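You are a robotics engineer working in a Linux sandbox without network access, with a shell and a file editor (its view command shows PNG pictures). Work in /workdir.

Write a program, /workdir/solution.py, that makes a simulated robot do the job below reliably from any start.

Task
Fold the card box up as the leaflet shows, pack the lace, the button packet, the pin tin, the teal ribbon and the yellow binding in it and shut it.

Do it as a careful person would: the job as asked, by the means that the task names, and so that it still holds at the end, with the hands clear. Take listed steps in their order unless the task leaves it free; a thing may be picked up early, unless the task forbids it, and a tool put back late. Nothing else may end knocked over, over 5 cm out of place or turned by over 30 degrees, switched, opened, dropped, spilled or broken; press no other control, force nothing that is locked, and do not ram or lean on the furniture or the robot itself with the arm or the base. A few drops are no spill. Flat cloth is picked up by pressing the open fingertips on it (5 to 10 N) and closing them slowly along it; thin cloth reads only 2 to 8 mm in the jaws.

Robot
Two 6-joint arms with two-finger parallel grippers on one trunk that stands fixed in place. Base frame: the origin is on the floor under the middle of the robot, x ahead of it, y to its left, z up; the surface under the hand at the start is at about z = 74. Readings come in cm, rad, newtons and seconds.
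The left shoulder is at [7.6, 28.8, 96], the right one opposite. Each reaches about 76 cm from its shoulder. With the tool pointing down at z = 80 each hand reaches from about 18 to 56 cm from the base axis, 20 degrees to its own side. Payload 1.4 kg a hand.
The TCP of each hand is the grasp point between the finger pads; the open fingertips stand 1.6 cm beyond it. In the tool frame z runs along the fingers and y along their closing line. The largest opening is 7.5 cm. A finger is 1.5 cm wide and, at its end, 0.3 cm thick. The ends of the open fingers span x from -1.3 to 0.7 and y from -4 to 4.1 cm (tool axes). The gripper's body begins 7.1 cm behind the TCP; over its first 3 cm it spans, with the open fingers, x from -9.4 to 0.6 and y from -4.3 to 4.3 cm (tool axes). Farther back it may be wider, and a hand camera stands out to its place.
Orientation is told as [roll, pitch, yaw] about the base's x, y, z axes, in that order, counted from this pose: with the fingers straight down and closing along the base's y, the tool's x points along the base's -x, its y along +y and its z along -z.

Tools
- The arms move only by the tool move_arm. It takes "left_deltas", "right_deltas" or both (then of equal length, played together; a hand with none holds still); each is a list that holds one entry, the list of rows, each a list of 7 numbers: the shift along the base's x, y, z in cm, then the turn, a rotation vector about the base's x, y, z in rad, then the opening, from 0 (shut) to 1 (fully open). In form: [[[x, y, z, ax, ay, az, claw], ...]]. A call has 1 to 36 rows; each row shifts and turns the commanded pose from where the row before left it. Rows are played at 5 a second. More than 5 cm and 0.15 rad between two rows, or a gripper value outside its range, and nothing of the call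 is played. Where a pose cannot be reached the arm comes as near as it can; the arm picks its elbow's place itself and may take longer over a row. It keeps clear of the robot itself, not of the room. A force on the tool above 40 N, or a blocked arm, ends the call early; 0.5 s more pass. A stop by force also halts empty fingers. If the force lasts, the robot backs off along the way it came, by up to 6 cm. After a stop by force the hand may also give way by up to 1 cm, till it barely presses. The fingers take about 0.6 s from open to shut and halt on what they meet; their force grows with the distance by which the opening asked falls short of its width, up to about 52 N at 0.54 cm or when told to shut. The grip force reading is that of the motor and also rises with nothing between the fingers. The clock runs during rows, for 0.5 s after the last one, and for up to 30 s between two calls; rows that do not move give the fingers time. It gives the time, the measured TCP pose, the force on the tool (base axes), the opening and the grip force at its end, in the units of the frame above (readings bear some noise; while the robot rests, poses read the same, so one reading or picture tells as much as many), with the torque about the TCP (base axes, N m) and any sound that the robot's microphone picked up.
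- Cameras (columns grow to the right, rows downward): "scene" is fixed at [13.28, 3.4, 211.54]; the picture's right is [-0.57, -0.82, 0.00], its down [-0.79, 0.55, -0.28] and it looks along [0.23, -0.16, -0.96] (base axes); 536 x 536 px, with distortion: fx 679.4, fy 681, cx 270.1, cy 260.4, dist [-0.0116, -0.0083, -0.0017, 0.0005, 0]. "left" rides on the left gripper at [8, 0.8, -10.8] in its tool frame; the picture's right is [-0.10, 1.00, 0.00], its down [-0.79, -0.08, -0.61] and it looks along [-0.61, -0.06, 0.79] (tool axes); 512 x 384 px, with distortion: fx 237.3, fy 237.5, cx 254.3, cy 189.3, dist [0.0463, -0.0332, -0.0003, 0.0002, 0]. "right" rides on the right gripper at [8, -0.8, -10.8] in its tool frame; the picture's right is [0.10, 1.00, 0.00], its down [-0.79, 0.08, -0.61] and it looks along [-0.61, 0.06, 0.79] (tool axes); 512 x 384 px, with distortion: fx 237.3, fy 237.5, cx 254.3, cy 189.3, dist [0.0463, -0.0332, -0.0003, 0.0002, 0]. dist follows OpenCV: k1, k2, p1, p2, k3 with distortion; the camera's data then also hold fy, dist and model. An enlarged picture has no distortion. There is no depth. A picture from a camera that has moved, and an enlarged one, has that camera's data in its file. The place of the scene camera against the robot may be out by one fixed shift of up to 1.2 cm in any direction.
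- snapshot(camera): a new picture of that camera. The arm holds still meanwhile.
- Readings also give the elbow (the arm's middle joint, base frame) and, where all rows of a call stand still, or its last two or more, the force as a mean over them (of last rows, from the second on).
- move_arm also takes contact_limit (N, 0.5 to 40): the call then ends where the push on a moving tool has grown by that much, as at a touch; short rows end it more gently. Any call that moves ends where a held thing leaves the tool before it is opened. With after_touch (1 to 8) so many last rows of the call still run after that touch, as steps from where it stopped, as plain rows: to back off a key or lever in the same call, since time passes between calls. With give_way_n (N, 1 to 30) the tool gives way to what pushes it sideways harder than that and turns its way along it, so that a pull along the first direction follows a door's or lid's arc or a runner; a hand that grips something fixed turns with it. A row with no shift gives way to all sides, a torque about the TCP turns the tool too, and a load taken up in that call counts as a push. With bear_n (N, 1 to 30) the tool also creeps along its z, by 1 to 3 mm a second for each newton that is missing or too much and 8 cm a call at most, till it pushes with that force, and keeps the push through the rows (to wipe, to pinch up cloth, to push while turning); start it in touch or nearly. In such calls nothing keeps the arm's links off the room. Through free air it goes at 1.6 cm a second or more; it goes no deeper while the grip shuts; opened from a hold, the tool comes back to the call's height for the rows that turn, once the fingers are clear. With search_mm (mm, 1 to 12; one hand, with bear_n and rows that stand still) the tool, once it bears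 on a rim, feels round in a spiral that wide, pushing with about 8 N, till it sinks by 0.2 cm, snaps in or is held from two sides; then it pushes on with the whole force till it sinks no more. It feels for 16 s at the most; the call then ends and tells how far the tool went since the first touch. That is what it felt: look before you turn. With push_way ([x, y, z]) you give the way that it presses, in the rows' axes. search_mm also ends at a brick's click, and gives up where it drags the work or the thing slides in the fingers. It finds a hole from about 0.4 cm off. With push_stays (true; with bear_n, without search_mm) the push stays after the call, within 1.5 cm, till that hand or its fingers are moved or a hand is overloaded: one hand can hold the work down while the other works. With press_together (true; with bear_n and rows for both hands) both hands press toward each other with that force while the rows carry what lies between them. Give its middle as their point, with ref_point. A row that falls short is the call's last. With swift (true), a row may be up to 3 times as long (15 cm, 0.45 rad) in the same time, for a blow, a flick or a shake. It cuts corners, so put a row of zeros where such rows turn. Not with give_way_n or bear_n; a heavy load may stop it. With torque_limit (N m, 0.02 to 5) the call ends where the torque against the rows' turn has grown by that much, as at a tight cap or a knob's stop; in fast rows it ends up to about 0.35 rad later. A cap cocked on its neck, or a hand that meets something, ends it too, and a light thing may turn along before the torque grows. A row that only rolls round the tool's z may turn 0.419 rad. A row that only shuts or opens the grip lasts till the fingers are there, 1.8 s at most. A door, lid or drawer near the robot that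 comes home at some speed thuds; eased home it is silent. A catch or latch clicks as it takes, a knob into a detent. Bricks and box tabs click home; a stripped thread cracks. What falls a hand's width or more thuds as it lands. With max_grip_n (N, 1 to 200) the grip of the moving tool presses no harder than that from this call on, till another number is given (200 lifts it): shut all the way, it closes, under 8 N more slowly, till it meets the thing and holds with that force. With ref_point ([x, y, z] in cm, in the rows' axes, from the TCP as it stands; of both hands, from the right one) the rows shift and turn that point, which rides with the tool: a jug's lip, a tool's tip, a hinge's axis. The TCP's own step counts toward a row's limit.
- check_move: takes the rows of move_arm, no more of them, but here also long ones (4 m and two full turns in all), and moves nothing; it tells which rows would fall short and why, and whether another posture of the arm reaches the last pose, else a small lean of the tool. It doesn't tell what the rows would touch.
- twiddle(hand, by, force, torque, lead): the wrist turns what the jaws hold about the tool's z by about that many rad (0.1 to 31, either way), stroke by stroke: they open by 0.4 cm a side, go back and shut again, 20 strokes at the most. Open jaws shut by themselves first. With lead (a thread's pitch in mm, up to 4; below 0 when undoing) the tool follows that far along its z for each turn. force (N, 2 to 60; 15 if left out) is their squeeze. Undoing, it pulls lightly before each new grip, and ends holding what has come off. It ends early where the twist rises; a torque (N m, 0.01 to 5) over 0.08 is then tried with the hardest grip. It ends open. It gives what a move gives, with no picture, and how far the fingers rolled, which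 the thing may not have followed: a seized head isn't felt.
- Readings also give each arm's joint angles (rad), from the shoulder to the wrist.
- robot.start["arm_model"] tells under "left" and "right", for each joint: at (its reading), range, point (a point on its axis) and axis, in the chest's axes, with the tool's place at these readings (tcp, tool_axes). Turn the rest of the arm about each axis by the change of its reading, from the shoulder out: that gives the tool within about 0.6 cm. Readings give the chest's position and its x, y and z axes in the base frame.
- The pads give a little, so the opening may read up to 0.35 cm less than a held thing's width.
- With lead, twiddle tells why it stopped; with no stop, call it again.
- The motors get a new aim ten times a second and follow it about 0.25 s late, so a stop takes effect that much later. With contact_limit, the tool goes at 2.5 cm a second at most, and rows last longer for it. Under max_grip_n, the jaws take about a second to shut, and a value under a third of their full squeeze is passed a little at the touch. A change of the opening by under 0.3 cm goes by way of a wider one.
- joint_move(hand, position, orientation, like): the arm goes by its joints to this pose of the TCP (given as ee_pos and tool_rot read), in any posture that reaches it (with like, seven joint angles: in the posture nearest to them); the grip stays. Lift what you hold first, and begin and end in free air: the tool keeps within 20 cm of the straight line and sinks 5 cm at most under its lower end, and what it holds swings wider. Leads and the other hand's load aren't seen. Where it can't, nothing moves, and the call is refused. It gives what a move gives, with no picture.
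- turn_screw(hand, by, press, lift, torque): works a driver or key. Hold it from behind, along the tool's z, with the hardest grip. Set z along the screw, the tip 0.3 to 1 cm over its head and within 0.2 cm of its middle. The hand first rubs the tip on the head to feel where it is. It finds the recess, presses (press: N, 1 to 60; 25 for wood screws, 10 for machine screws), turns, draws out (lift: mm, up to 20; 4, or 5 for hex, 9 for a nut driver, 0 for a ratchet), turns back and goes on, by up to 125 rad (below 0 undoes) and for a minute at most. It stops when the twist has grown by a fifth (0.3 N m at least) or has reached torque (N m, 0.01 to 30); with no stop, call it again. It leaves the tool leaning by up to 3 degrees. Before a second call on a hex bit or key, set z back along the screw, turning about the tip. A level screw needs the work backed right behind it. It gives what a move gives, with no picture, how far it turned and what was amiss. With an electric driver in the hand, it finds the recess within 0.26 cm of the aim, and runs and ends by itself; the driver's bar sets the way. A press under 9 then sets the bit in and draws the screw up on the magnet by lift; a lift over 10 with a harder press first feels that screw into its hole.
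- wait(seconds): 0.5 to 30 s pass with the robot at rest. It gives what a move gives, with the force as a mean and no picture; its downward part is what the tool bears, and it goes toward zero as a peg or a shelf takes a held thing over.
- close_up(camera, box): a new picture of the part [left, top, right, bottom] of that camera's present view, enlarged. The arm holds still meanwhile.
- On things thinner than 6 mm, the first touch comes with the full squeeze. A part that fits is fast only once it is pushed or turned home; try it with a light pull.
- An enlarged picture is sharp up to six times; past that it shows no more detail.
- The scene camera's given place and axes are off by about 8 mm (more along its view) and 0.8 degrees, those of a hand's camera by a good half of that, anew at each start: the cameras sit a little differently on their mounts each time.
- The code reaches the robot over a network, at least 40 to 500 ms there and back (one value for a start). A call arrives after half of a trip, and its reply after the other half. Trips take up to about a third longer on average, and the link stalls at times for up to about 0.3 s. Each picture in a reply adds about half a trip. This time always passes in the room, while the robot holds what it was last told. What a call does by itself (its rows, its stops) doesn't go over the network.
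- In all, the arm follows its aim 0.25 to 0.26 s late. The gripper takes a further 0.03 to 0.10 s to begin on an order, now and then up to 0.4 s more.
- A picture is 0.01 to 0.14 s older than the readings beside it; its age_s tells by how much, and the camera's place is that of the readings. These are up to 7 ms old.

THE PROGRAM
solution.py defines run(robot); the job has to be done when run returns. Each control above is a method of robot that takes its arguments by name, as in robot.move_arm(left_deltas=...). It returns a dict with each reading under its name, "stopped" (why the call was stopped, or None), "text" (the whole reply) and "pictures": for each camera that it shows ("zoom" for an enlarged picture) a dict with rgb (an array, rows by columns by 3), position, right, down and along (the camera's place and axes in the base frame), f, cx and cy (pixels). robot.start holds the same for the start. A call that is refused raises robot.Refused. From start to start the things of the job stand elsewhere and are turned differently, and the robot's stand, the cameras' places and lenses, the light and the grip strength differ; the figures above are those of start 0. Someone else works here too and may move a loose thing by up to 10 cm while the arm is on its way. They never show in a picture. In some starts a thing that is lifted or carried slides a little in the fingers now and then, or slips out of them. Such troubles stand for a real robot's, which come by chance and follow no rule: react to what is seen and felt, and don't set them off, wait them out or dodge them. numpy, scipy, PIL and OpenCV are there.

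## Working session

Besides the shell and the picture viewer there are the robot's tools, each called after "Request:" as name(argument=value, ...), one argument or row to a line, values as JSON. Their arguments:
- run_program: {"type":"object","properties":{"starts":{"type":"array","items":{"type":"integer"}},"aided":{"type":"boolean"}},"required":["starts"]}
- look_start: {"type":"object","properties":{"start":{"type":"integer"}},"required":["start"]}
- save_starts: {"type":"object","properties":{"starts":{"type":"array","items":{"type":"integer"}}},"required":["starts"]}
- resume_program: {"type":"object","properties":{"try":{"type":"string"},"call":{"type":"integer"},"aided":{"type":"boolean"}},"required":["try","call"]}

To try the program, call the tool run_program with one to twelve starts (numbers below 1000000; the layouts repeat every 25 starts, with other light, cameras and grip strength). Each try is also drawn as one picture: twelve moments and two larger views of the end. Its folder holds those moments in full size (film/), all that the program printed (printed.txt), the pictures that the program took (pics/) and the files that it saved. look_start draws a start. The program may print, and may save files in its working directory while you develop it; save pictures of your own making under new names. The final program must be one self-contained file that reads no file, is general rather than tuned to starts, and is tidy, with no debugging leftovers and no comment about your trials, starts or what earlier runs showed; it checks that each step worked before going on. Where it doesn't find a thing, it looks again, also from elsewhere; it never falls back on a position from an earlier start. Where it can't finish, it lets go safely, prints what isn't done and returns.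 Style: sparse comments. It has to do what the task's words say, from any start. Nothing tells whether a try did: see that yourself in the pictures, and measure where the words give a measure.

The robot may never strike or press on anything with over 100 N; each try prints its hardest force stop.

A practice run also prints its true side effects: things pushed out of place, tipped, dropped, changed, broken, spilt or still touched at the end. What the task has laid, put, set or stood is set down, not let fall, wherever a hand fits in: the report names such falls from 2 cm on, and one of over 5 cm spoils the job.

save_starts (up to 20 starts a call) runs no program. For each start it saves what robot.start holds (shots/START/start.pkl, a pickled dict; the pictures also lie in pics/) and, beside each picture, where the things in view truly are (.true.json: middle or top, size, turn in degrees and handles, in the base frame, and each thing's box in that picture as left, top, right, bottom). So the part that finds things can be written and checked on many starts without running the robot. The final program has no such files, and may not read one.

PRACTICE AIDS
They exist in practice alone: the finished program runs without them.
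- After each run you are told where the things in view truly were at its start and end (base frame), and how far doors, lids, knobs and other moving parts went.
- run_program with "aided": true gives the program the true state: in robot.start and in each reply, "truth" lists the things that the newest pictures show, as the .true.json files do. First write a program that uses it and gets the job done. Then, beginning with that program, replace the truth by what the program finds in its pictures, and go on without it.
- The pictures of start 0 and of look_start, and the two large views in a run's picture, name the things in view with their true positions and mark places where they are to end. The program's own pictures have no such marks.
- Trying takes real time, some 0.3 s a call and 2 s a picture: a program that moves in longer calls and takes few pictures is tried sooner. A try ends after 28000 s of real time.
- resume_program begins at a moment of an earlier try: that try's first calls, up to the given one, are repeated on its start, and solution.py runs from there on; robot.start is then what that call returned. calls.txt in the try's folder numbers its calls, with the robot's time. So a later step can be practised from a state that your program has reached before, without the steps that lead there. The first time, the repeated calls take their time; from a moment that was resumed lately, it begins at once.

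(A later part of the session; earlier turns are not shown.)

```bash
cd /workdir; ls; ls src dev; wc -l src/*.py; cat src/a_arm.py
```

```text
__pycache__
dev
pics
runs
shots
solution.py
src
start0
dev:
c1.py
cal1.py
coll.py
coll2.py
coll3.py
dry.py
e1.py
e2.py
e3.py
e4.py
e5.py
e6.py
e7.py
e8.py
e9.py
f1.py
f2.py
g1.py
g2.py
g3.py
g4.py
g5.py
g6.py
g7.py
geo.py
h1.py
h2.py
ik.py
last.sh
leaf.py
logs.sh
mk.sh
off.py
pinch.py
r1.py
r2.py
rect.py
see0.py
servo.py
sheet.py
stiff.py
top.py
w1.py
w2.py
w3.py
x_core.py
x_dev.py

src:
a_arm.py
b_box.py
d_fold.py
e_lid.py
z_dev.py
  343 src/a_arm.py
   79 src/b_box.py
  349 src/d_fold.py
   33 src/e_lid.py
   73 src/z_dev.py
  877 total
import itertools

import cv2
import numpy as np
from scipy.spatial.transform import Rotation

X, Y, Z = np.eye(3)
DOWN = np.diag([-1.0, 1.0, -1.0])
OPEN = 7.5
JOINT_STIFFNESS = np.array([8000.0, 8000, 8000, 1000, 1000, 1000])  # N cm per rad
rad, deg, norm = np.radians, np.degrees, np.linalg.norm


class Trouble(Exception):
    pass


def vec(*a):
    return np.array(a, float)


def unit(v):
    return np.asarray(v, float) / norm(v)


def sin(a):
    return np.sin(rad(a))


def cos(a):
    return np.cos(rad(a))


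def wrap(a, period=360):
    return (a + period / 2) % period - period / 2


def rot(v):
    return cv2.Rodrigues(np.asarray(v, float))[0]


def turn(axis, angle):
    return rot(np.asarray(axis, float) * rad(angle))


def rotvec(R):
    return Rotation.from_matrix(R).as_rotvec()


def heading(a):
    return vec(cos(a), sin(a), 0)


def bearing(v):
    return deg(np.arctan2(v[1], v[0]))


def attitude(camera, toward=0.0, lean=0.0):
    """Fingers down, the camera on the side `camera`, the wrist then leaned over to the side `toward`."""
    return turn(np.cross(Z, heading(toward)), lean) @ turn(Z, camera - 180) @ DOWN


class Pose:
    """TCP place, tool axes and the opening in cm."""

    def __init__(self, p, R, w=0.0):
        self.p, self.R, self.w = np.asarray(p, float), R, w

    @classmethod
    def placing(cls, point, at, R, w=0.0):
        return cls(at - R @ point, R, w)

    def at(self, point):
        return self.p + np.asarray(point, float) @ self.R.T

    def shifted(self, d):
        return Pose(self.p + d, self.R, self.w)

    def opened(self, w):
        return Pose(self.p, self.R, w)

    def toward(self, other, t):
        return Pose(self.p + t * (other.p - self.p), rot(t * rotvec(other.R @ self.R.T)) @ self.R,
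                    self.w + t * (other.w - self.w))


def finger_points(w, depths=(0.0, 1.5, 3.0)):
    """Corners of both fingers' cross sections at these distances from their ends, in the tool frame."""
    return np.array([(x, s * (w / 2 + y), 1.6 - d) for d in depths for s in (-1, 1)
                     for x in (0.6, -0.5 - d) for y in (0, 0.3 + 0.34 * d)])


def finger_section(R, height, w=0.0):
    """The fingers' level cross section this high above their ends, as offsets from the TCP."""
    low, high = finger_points(w, [0]) @ R.T, finger_points(w, [1]) @ R.T
    return low + (high - low) * ((1.6 * R[2, 2] + height - low[:, 2]) / (high - low)[:, 2])[:, None]


def hand_bulk(pose):
    """Spheres round the hand: centres and radii."""
    y = pose.w / 2
    half = [(0, y, 0.5, 1), (-1.6, y, -3.1, 1.2), (-3.9, y, -3.7, 1), (-5, 2.4, -10.1, 1.7), (-8.3, 2.4, -7.3, 1.7), (-1.1, 2.6, -7.9, 1.7)]
    balls = np.array(half + [(x, -y, z, r) for x, y, z, r in half] +
                     [(-4.6, 0, -8, 3), (-8, 0, -10.2, 1.6), (-4.8, 0, -15, 2.7), (0.4, 0, -11.6, 1.6), (4, 0, -12, 1), (8.1, 0, -11.9, 1.8)])
    return pose.at(balls[:, :3]), balls[:, 3]


class Arm:
    def __init__(self, name, start):
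        self.name, self.sign = name, 1.0 if name == 'right' else -1.0
        model, chest = start['arm_model'][name], np.array(start['chest position'])
        self.live = [0, 1, 3, 4, 5, 6]
        self.home, self.limits = np.array(model['at'])[self.live], np.array(model['range'])[self.live]
        self.points = np.array(model['point'])[self.live] + chest
        self.axes = np.array([unit(model['axis'][i]) for i in self.live])
        self.tcp = np.array(model['tcp']) + chest
        self.tool = Rotation.from_matrix(np.array(model['tool_axes']).T).as_matrix()
        tcp, _, pts, _ = self.forward(np.zeros(6))
        self.foot = vec(*pts[0, :2], pts[1, 2])
        self.offset, self.upper = pts[1, 0] - pts[0, 0], pts[2, 2] - pts[1, 2]
        fore = pts[3] - pts[2]
        self.fore, self.crank = norm(fore[::2]), np.arctan2(-fore[0], fore[2])
        self.wrist = pts[4, 2] - pts[3, 2]
        self.hand = vec(tcp[0] - pts[5, 0], 0, abs(tcp[1] - pts[0, 1]))
        self.error = np.zeros(6)  # true joint angles less their readings
        self.holding = False
        self.read(start)
        self.sent = self.reading

    def read(self, reply):
        R = Rotation.from_euler('xyz', reply[self.name + '_tool_rot']).as_matrix() @ DOWN
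        self.reading = Pose(reply[self.name + '_ee_pos'], R, reply[self.name + '_gripper_width'])
        self.q = self.inverse(self.reading)[0]
        self.width = self.reading.w

    def forward(self, q):
        R, t, pts, axes = np.eye(3), np.zeros(3), [], []
        for p, a, d in zip(self.points, self.axes, q - self.home):
            pts.append(R @ p + t)
            axes.append(R @ a)
            S = rot(a * d)
            t, R = t + R @ (p - S @ p), R @ S
        return R @ self.tcp + t, R @ self.tool, np.array(pts), np.array(axes)

    def inverse(self, pose):
        """Joint angles for a pose, and how far (about cm) it is from the arm's limits."""
        z = pose.R[:, 2]
        w = pose.p - pose.R @ self.hand - self.foot
        azimuth = np.arctan2(w[1], w[0])
        out = vec(np.cos(azimuth), np.sin(azimuth), 0)
        pitch = np.arctan2(z @ out, z[2]) % (2 * np.pi)
        r, up = w @ out - self.offset - self.wrist * np.sin(pitch), w[2] - self.wrist * np.cos(pitch)
        d, a, b = np.hypot(r, up), self.upper, self.fore
        bend = np.arccos(np.clip((d * d - a * a - b * b) / (2 * a * b), -1, 1))
        q2, q3 = np.arctan2(r, up) - np.arctan2(b * np.sin(bend), a + b * np.cos(bend)), bend + self.crank
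        x0 = np.cos(pitch) * out - np.sin(pitch) * Z
        swing = np.arccos(np.clip(self.sign * (z[1] * out[0] - z[0] * out[1]), -1, 1))
        roll = self.sign * np.arctan2(-x0 @ pose.R[:, 1], x0 @ pose.R[:, 0])
        q = vec(self.sign * azimuth, q2, q3, pitch - q2 - q3, swing, roll)
        return q, min(a + b - d, 20 * np.minimum(q - self.limits[:, 0], self.limits[:, 1] - q).min())

    def slack(self, pose):
        """How far (about cm) the pose is from the arm's limits and from the robot's body."""
        centres, radii = hand_bulk(pose)
        plate = norm(np.maximum(0, centres[:, ::2] - (15, 85)), axis=1)
        shoulder = np.hypot(norm(centres[:, :2] - self.foot[:2], axis=1) - 7.5, np.maximum(0, centres[:, 2] - 103))
        return min(self.inverse(pose)[1], 1 + (np.minimum(plate, shoulder) - radii).min())

    def posed(self, q, w):
        return Pose(*self.forward(q)[:2], w)

    @property
    def pose(self):
        return self.posed(self.q + self.error, self.width)

    def give(self, pose, force, point):
        """How far the soft joints yield while this point of the tool exerts the force."""
        _, _, pts, axes = self.forward(self.inverse(pose)[0])
        return np.cross(axes, pose.at(point) - pts) @ force / JOINT_STIFFNESS

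    def lag(self):
        return self.inverse(self.sent)[0] - self.q

    def felt(self, point):
        """The force that this point of the tool exerts, judged by the joints' lag."""
        p, R, pts, axes = self.forward(self.q)
        root = np.sqrt(JOINT_STIFFNESS)
        return np.linalg.lstsq(np.cross(axes, p + R @ point - pts) / root[:, None], self.lag() * root, rcond=None)[0]

    def order(self, pose, give=0.0):
        """The command that brings the hand to the pose; one too far ahead would count as a blocked arm."""
        q = self.inverse(pose)[0] - self.error
        if np.any(give):
            here, ahead = self.posed(q, 0), self.posed(q + give, 0)
            q = q + give / max(1, np.abs(give).max() / 0.3, norm(ahead.p - here.p) / 10.3,
                               norm(rotvec(ahead.R @ here.R.T)) / 0.37)
        return self.posed(q, pose.w)

    def step_to(self, order):
        row = [*(order.p - self.sent.p), *rotvec(order.R @ self.sent.R.T), np.clip(order.w / OPEN, 0, 1)]
        self.sent = order
        return [float(a) for a in row]

    def pushing(self, pose, point, force):
        """The order that makes this point of the tool exert the force at the pose."""
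        return self.order(pose, self.give(pose, force, point))

    def bulk(self, pose):
        """Spheres round the hand, wrist and forearm."""
        _, _, pts, axes = self.forward(self.inverse(pose)[0])
        centres, radii = hand_bulk(pose)
        out = axes[4] * np.sign(axes[4] @ (pts[4] - pts[3]))
        wrist = [pts[4] + 2.8 * out, pts[4], 0.7 * (pts[4] - 4 * out) + 0.3 * pts[3]]
        return np.vstack([centres, wrist, np.linspace(pts[3], pts[2], 5)]), np.r_[radii, 3.6, 2.7, 3.7, 5.2, 3.9, 3.5, 4.2, 6]

    def sweep(self, steps):
        """The bulk at each step (pose, point, force), both where the hand is and where it is told to be."""
        bulks = [self.bulk(p) for pose, point, force in steps for p in (pose, self.pushing(pose, point, force))]
        return np.vstack([b[0] for b in bulks]), np.concatenate([b[1] for b in bulks])


def gap(a, b):
    return (norm(a[0][:, None] - b[0], axis=2) - a[1][:, None] - b[1]).min()


class Rig:
    def __init__(self, robot):
        self.robot, self.reply, self.safe = robot, robot.start, 83.0
        self.left, self.right = self.arms = Arm('left', robot.start), Arm('right', robot.start)

    def other(self, arm):
        return self.left if arm is self.right else self.right

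    def note(self, reply):
        if 'left_ee_pos' in reply:
            self.reply = reply
            for arm in self.arms:
                arm.read(reply)
        return reply

    def play(self, paths, step=2.0, swing=0.12, hold=0, snap=False, **options):
        """Plays straight lines through each arm's orders; False if the robot stopped or fell short."""
        rows, last = [], [arm.sent for arm in paths]
        for goals in zip(*paths.values()):
            n = max(1, *(int(np.ceil(max(norm(b.p - a.p) / step, norm(rotvec(b.R @ a.R.T)) / swing))) for a, b in zip(last, goals)))
            rows += [[a.toward(b, (k + 1) / n) for a, b in zip(last, goals)] for k in range(n)]
            last = goals
        if snap:
            rows = [[pose.opened(end.w) for pose, end in zip(row, last)] for row in rows]
        rows += [last] * hold
        for i in range(0, len(rows), 36):
            deltas = {arm.name + '_deltas': [[arm.step_to(row[k]) for row in rows[i:i + 36]]] for k, arm in enumerate(paths)}
            reply = self.note(self.robot.move_arm(**deltas, **options))
            if reply['stopped'] or 'as far as' in reply['text']:
                for arm in self.arms if reply['stopped'] else paths:
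                    arm.sent = arm.reading.opened(arm.sent.w)
                return False
        return True

    def send(self, arm, orders, **options):
        return self.play({arm: orders}, **options)

    def go(self, arm, *poses, **options):
        return self.send(arm, [arm.order(p) for p in poses], **options)

    def route(self, arm, goal, height, margin=1.5):
        """Poses that lead to the goal at the height or above and round the other arm, or None."""
        def above(pose):
            return pose.shifted(Z * max(0, height - pose.at(finger_points(pose.w))[:, 2].min()))

        def leg(a, b):
            return [above(arm.posed(q, goal.w)) for q in np.linspace(a, b, int(np.abs(b - a).max() / 0.15) + 2)[1:]]
        other = self.other(arm)
        taken = other.bulk(other.pose), other.bulk(other.sent)
        here = arm.pose.opened(arm.sent.w)

        def room(pose):
            bulk = arm.bulk(pose)
            return min(gap(bulk, taken[0]), gap(bulk, taken[1]), arm.slack(pose) + 1)
        need = min(margin, room(here) - 0.2, room(goal) - 0.2)
        qa, qb = arm.inverse(above(here))[0], arm.inverse(above(goal))[0]
        random = np.random.default_rng(0)
        for spread in np.linspace(0, 1, 120):
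            via = qa + (qb - qa) * (0.5 + random.choice((-0.5, 0.5), 6) * (spread > 0) * random.random(6) ** 0.5)
            via += spread * random.normal((-0.2, 0, 0, 0, 0, 0), (0.3, 0.3, 0.3, 0.3, 0.2, 0.5))
            way = leg(qa, via) + leg(via, qb)
            if all(room(pose) > need for pose in way[:-1]):
                return [above(here), *way, goal]

    def travel(self, arm, goal, height):
        for attempt in range(3):
            way = self.route(arm, goal, height, 1.5 + attempt)
            if way is None and not self.other(arm).holding:
                self.park(self.other(arm), False)
                way = self.route(arm, goal, height)
            if way and self.go(arm, *way, step=4.5, swing=0.14, snap=True):
                return
        raise Trouble('the %s hand cannot get where it is needed' % arm.name)

    def park(self, arm, insist=True):
        goal = Pose(vec(27, -30 * arm.sign, 92), attitude(180 + 10 * arm.sign), arm.sent.w)
        if insist:
            self.travel(arm, goal, self.safe)
        elif way := self.route(arm, goal, self.safe):
            self.go(arm, *way, step=3.5, swing=0.14)

    def settle(self, arm, pose, rounds=2):
        """Takes up the joints' friction, so that the hand truly stands at the pose."""
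        for _ in range(rounds):
            if norm(arm.pose.p - pose.p) < 0.15:
                break
            self.send(arm, [arm.order(pose, 0.8 * arm.lag())])

    def touch(self, arm, pose, point, depth=1.8):
        """Lowers the hand until it bears lightly on what lies under the point; gives the pose there."""
        self.go(arm, pose.shifted(0.5 * Z), step=1.0)
        for down in np.arange(0.3, depth, 0.45):
            before = arm.pose.at(point)[2]
            self.go(arm, pose.shifted(-down * Z), step=0.4)
            if before - arm.pose.at(point)[2] < 0.15:
                break
        return arm.pose.opened(pose.w)

    def bear(self, arm, pose, point, force, **options):
        return self.send(arm, [arm.pushing(pose, point, force)], step=0.8, swing=0.05, **options)

    def let_up(self, arm, by=3.0):
        here, arm.holding = arm.pose.opened(arm.sent.w), False
        self.go(arm, here.shifted(0.5 * Z), here.shifted(by * Z), step=2.0, swing=0.08)

    def follow(self, arm, steps, gain=0.5):
        """Leads the hand through (pose, point, expected force), making up for what it falls behind.
        False if it is stopped, or overshoots because nothing resists."""
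        extra = np.zeros(6)
        for pose, point, force in steps:
            give = arm.give(pose, force, point)
            if not self.send(arm, [arm.order(pose, give + extra)], step=1.0, swing=0.06):
                return False
            trace(arm, point)
            if (arm.pose.at(point) - pose.at(point)) @ force > 2.0 * norm(force):
                return False
            extra += gain * (arm.lag() - give - extra)
        return True
```

```bash
cd /workdir; cat src/b_box.py; cat src/e_lid.py; cat src/z_dev.py
```

```text
THICK = 0.3


def mirrored(half):
    return half + [(-u, v) for u, v in half[::-1]]


def blank():
    """name: parent, a point on the crease, the way out from it, outline; (u, v) in cm from the base's middle."""
    panels = {
        'base': (None, (0, 0), (1, 0), mirrored([(9.15, -8.15), (9.15, 8.15)])),
        'front': ('base', (0, -8.15), (0, -1), mirrored([(9.2, -12.96), (9.2, -8.15)])),
        'top': ('front', (0, -12.96), (0, -1), mirrored([(8.8, -13.63), (8.8, -12.96)])),
        'inner': ('top', (0, -13.63), (0, -1), mirrored([(3.3, -18.15), (3.55, -18.45), (6.55, -18.45),
                                                         (6.8, -18.15), (8.6, -18.15), (8.8, -13.63)])),
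        'back': ('base', (0, 8.15), (0, 1), mirrored([(9.15, 8.15), (9.15, 12.96)])),
        'lid': ('back', (0, 12.96), (0, 1), mirrored([(8.7, 12.96), (8.7, 28.25)])),
        'flap': ('lid', (0, 28.25), (0, 1), mirrored([(8.1, 28.25), (7.05, 32.2)])),
    }
    for name, s in (('near', -1), ('far', 1)):
        def side(points):
            return [(s * u, v) for u, v in points[::s]]
        wall = name + ' wall'
        panels[wall] = ('base', (9.15 * s, 0), (s, 0), side([(9.15, -7.85), (13.95, -7.85), (13.95, 7.85), (9.15, 7.85)]))
        panels[name + ' front ear'] = (wall, (9.35 * s, -7.83), (0, -1), side(
            [(9.35, -13.75), (12.75, -13.75), (13.75, -11.75), (13.75, -7.83), (9.35, -7.83)]))
        panels[name + ' back ear'] = (wall, (9.35 * s, 7.83), (0, 1), side(
            [(9.35, 7.83), (13.75, 7.83), (13.75, 11.3), (12.75, 13.3), (9.35, 13.3)]))
        panels[name + ' wing'] = ('lid', (8.7 * s, 20.6), (s, 0), side(
            [(8.7, 13.6), (9.4, 13.7), (10.2, 14.2), (11.2, 15.3), (12.0, 16.6), (12.65, 18.0), (12.65, 26.0), (8.7, 27.5)]))
    return panels


PANELS = blank()


class Box:
    def __init__(self, origin, yaw):
        self.origin, self.yaw = np.asarray(origin, float), yaw
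        self.angle = dict.fromkeys(PANELS, 0.0)

    @property
    def R(self):
        return turn(Z, self.yaw)

    def at(self, u, v, z=0.0):
        return self.origin + self.R @ (u, v, z)

    def local(self, p):
        return (p - self.origin) @ self.R

    def frame(self, name, angles=None):
        """R, t that take the flat blank's (u, v, height over the card's middle) to where this panel is."""
        parent, hinge, out, _ = PANELS[name]
        if parent is None:
            return self.R, self.origin + Z * THICK / 2
        R, t = self.frame(parent, angles)
        S = turn(np.cross((*out, 0), Z), (angles or {}).get(name, self.angle[name]))
        hinge = vec(*hinge, 0)
        return R @ S, t + R @ (hinge - S @ hinge)

    def crease(self, name):
        """A point on the panel's crease, the way the unfolded panel points, and the way it first moves."""
        parent, hinge, out, _ = PANELS[name]
        R, t = self.frame(parent)
        return R @ (*hinge, 0) + t, R @ (*out, 0), R @ Z

    def clearance(self, points, skip=()):
        """How far these points stay from the panels that stand up."""
        least = 9.0
        for name, (_, _, _, outline) in PANELS.items():
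            R, t = self.frame(name)
            outline = np.c_[outline, np.zeros(len(outline))]
            if name not in skip and (outline @ R[2] + t[2]).max() > self.origin[2] + 1:
                p = (points - t) @ R
                least = min(least, norm(p - np.clip(p, outline.min(0), outline.max(0)), axis=1).min())
        return least


class Flap:
    """A wing or the flap of the standing lid, taken between the fingers."""

    def __init__(self, box, name, back=0.0):
        _, hinge, out, _ = PANELS[name]
        R, t = box.frame('lid', {'back': box.angle['back'] - back})
        self.out, self.normal, self.up = R @ (*out, 0), R @ Z, R @ Y
        self.point = R @ (hinge[0], 28.25 if name == 'flap' else 25.2, 0) + t

    def axes(self, a):
        return self.out * cos(a) + self.normal * sin(a), self.normal * cos(a) - self.out * sin(a)

    def wing(self, a, tilt, w, r=2.9, lift=0.0):
        """From above, the camera on the side of the crease."""
        radial, _ = self.axes(a)
        z, x = -self.up * cos(tilt) - radial * sin(tilt), self.up * sin(tilt) - radial * cos(tilt)
        return Pose.placing(1.6 * Z, self.point + r * radial + lift * self.up, np.c_[x, np.cross(z, x), z], w)

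    def squeeze(self, inward, a, tilt, w, side, lift=0.0):
        """One finger behind the lid, this far inward from the crease, the other before the folded wing."""
        radial, normal = self.axes(-a)
        z = -self.up * cos(tilt) - radial * sin(tilt)
        x = side * (self.up * sin(tilt) - radial * cos(tilt))
        at = self.point - inward * self.out - THICK / 2 * self.normal + w / 2 * normal + lift * self.up
        return Pose.placing(1.6 * Z, at, np.c_[x, np.cross(z, x), z], w)

    def flap(self, a, tilt, w, side, along=0.0, r=1.3):
        radial, _ = self.axes(a)
        axis = np.cross(self.up, self.normal)
        z, x = -radial * cos(tilt) - axis * sin(tilt), side * (radial * sin(tilt) - axis * cos(tilt))
        return Pose.placing(1.6 * Z, self.point + r * radial + along * axis, np.c_[x, np.cross(z, x), z], w)


np.set_printoptions(precision=2, suppress=True, linewidth=220)
def log(*a):
    with open('log.txt', 'a') as f:
        print(*a, file=f)
TRUE={'left side':'near wall','right side':'far wall','left front ear':'near front ear','right front ear':'far front ear','left back ear':'near back ear','right back ear':'far back ear','front wall':'front','wall top':'top','inner wall':'inner','back wall':'back','lid':'lid','left lid wing':'near wing','right lid wing':'far wing','lid flap':'flap'}
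ABBR={'near wall':'nW','far wall':'fW','near front ear':'nF','far front ear':'fF','near back ear':'nB','far back ear':'fB','front':'F','top':'T','inner':'I','back':'B','lid':'L','near wing':'nw','far wing':'fw','flap':'fl'}
DEV={'rig':None,'true':None,'watch':[], 'seen':set()}
def truth_in(r):
    b=DEV['true']; DEV['seen']=set()
    for t in r.get('truth',[]):
        if t['name']=='card box':
            if b is None: b=DEV['true']=Box([0,0,74],0)
            b.origin=vec(t['centre'][0],t['centre'][1],74); b.yaw=t['yaw']; DEV['tilt']=(t.get('tilt'),t['centre'][2])
    T={t['name']:t for t in r.get('truth',[])}
    for k,v in TRUE.items():
        if 'card box '+k in T and b is not None:
            b.angle[v]=T['card box '+k]['now']; DEV['seen'].add(v)
    DEV.setdefault('things',{}).update({k:v for k,v in T.items() if not k.startswith('card')})
def tstate(names=None):
    b=DEV['true']
    if b is None: return ''
    return '(%.1f %.1f %.0f%s) '%(*b.origin[:2],b.yaw,' tilt%s'%(DEV['tilt'],) if DEV['tilt'][0] else '')+' '.join('%s%.0f%s'%(ABBR[n],b.angle[n],'' if n in DEV['seen'] else '?') for n in ABBR if (n in names if names else abs(b.angle[n])>1))
def trace(arm,point,tag='  .'):
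    b=DEV['true']
    if b is not None and DEV.get('verbose',1): log(tag,arm.name[0],'tip',b.local(arm.pose.at(point)),'F',arm.felt(np.asarray(point,float))@b.R,'w%.2f lag%.2f %.1f'%(arm.width,np.abs(arm.lag()).max(),norm(arm.sent.p-arm.reading.p)),tstate(DEV['watch']))
_note=Rig.note
def note2(self,reply):
    truth_in(reply); DEV['calls']=DEV.get('calls',0)+1
    notes=[l for l in reply['text'].split('\n') if not l.startswith(('clock','left_','right_','chest')) and 'allow a turn' not in l and 'stops so far' not in l and 'picture' not in l and l not in ('taken','')]
    if notes: log('NOTE',[n[:170] for n in notes])
    return _note(self,reply)
Rig.note=note2
import pickle,glob
def mark(tag):
    n=DEV.get('calls',0)+DEV.get('base',0); rig=DEV['rig']; b=DEV['true']
    log('== %s call %d t%.0f'%(tag,n,rig.reply['clock']),tstate())
    pickle.dump({'arms':[(vars(a.sent),a.error) for a in rig.arms],'true':b and vars(b),'reply':{k:v for k,v in rig.reply.items() if k!='pictures'},'things':DEV.get('things'),'extra':DEV['save']() if 'save' in DEV else None},open('state%d.pkl'%n,'wb'))
def zoom(rig,uvz=(0,0,2),half=20):
    sc=DEV['scene']; p=DEV['true'].at(*uvz); d=p-sc['position']; z=d@sc['along']
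    c=sc['f']*np.array([d@sc['right'],d@sc['down']])/z+[sc['cx'],sc['cy']]; w=half*sc['f']/z
    rig.note(rig.robot.close_up(camera='scene',box=[int(c[0]-w),int(c[1]-w),int(c[0]+w),int(c[1]+w)]))
def snap(rig,name): rig.note(rig.robot.snapshot(camera=name))
def dev_rig(robot,run=None,base=0):
    if run:
        S=DEV['loaded']=pickle.load(open(glob.glob('/workdir/runs/%s*/state%d.pkl'%(run,base))[0],'rb'))
        for k,v in S['reply'].items(): robot.start.setdefault(k,v)
    rig=DEV['rig']=Rig(robot); DEV['base']=base
    if run:
        for a,(s,e) in zip(rig.arms,S['arms']): a.sent=Pose(**s); a.error=e
        if S['true']: DEV['true']=Box([0,0,74],0); vars(DEV['true']).update(S['true']); DEV['tilt']=(0,0)
        DEV['things']=S['things']
    r=rig.note(robot.snapshot(camera='scene')); DEV['scene']=r['pictures']['scene']
    return rig

def park(rig,arm): rig.park(arm)
def parks(rig):
    for a in sorted(rig.arms,key=lambda a:a.sign*a.pose.p[1]): park(rig,a)
def look(rig,tag): parks(rig); snap(rig,'scene'); mark(tag)
EDGE={0:27.5,1:27,2:27,3:23,4:26,5:22,6:33,7:22,8:31,9:27,10:32,11:22,12:28,13:23.5,14:22,15:28.5,16:22.5,17:17,18:22,19:32}
def which(box):
    import json
    best=None
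    for s in range(20):
        t=[t for t in json.load(open('/workdir/shots/%d/pics/000_scene.true.json'%s))['things'] if t['name']=='card box']
        if t and norm(vec(*t[0]['centre'][:2])-box.origin[:2])<.3: return s

CAL={14:([-.74,-1.25,2.37,-2.38,-.73,5.46],[.36,.49,-.69,.87,1.64,.42])}
def calibrated(rig,s=14):
    for a,e in zip(rig.arms,CAL[s]): a.error=rad(e)
def expect(angles):
    if DEV.get('dry'): DEV['true'].angle.update(angles)
```

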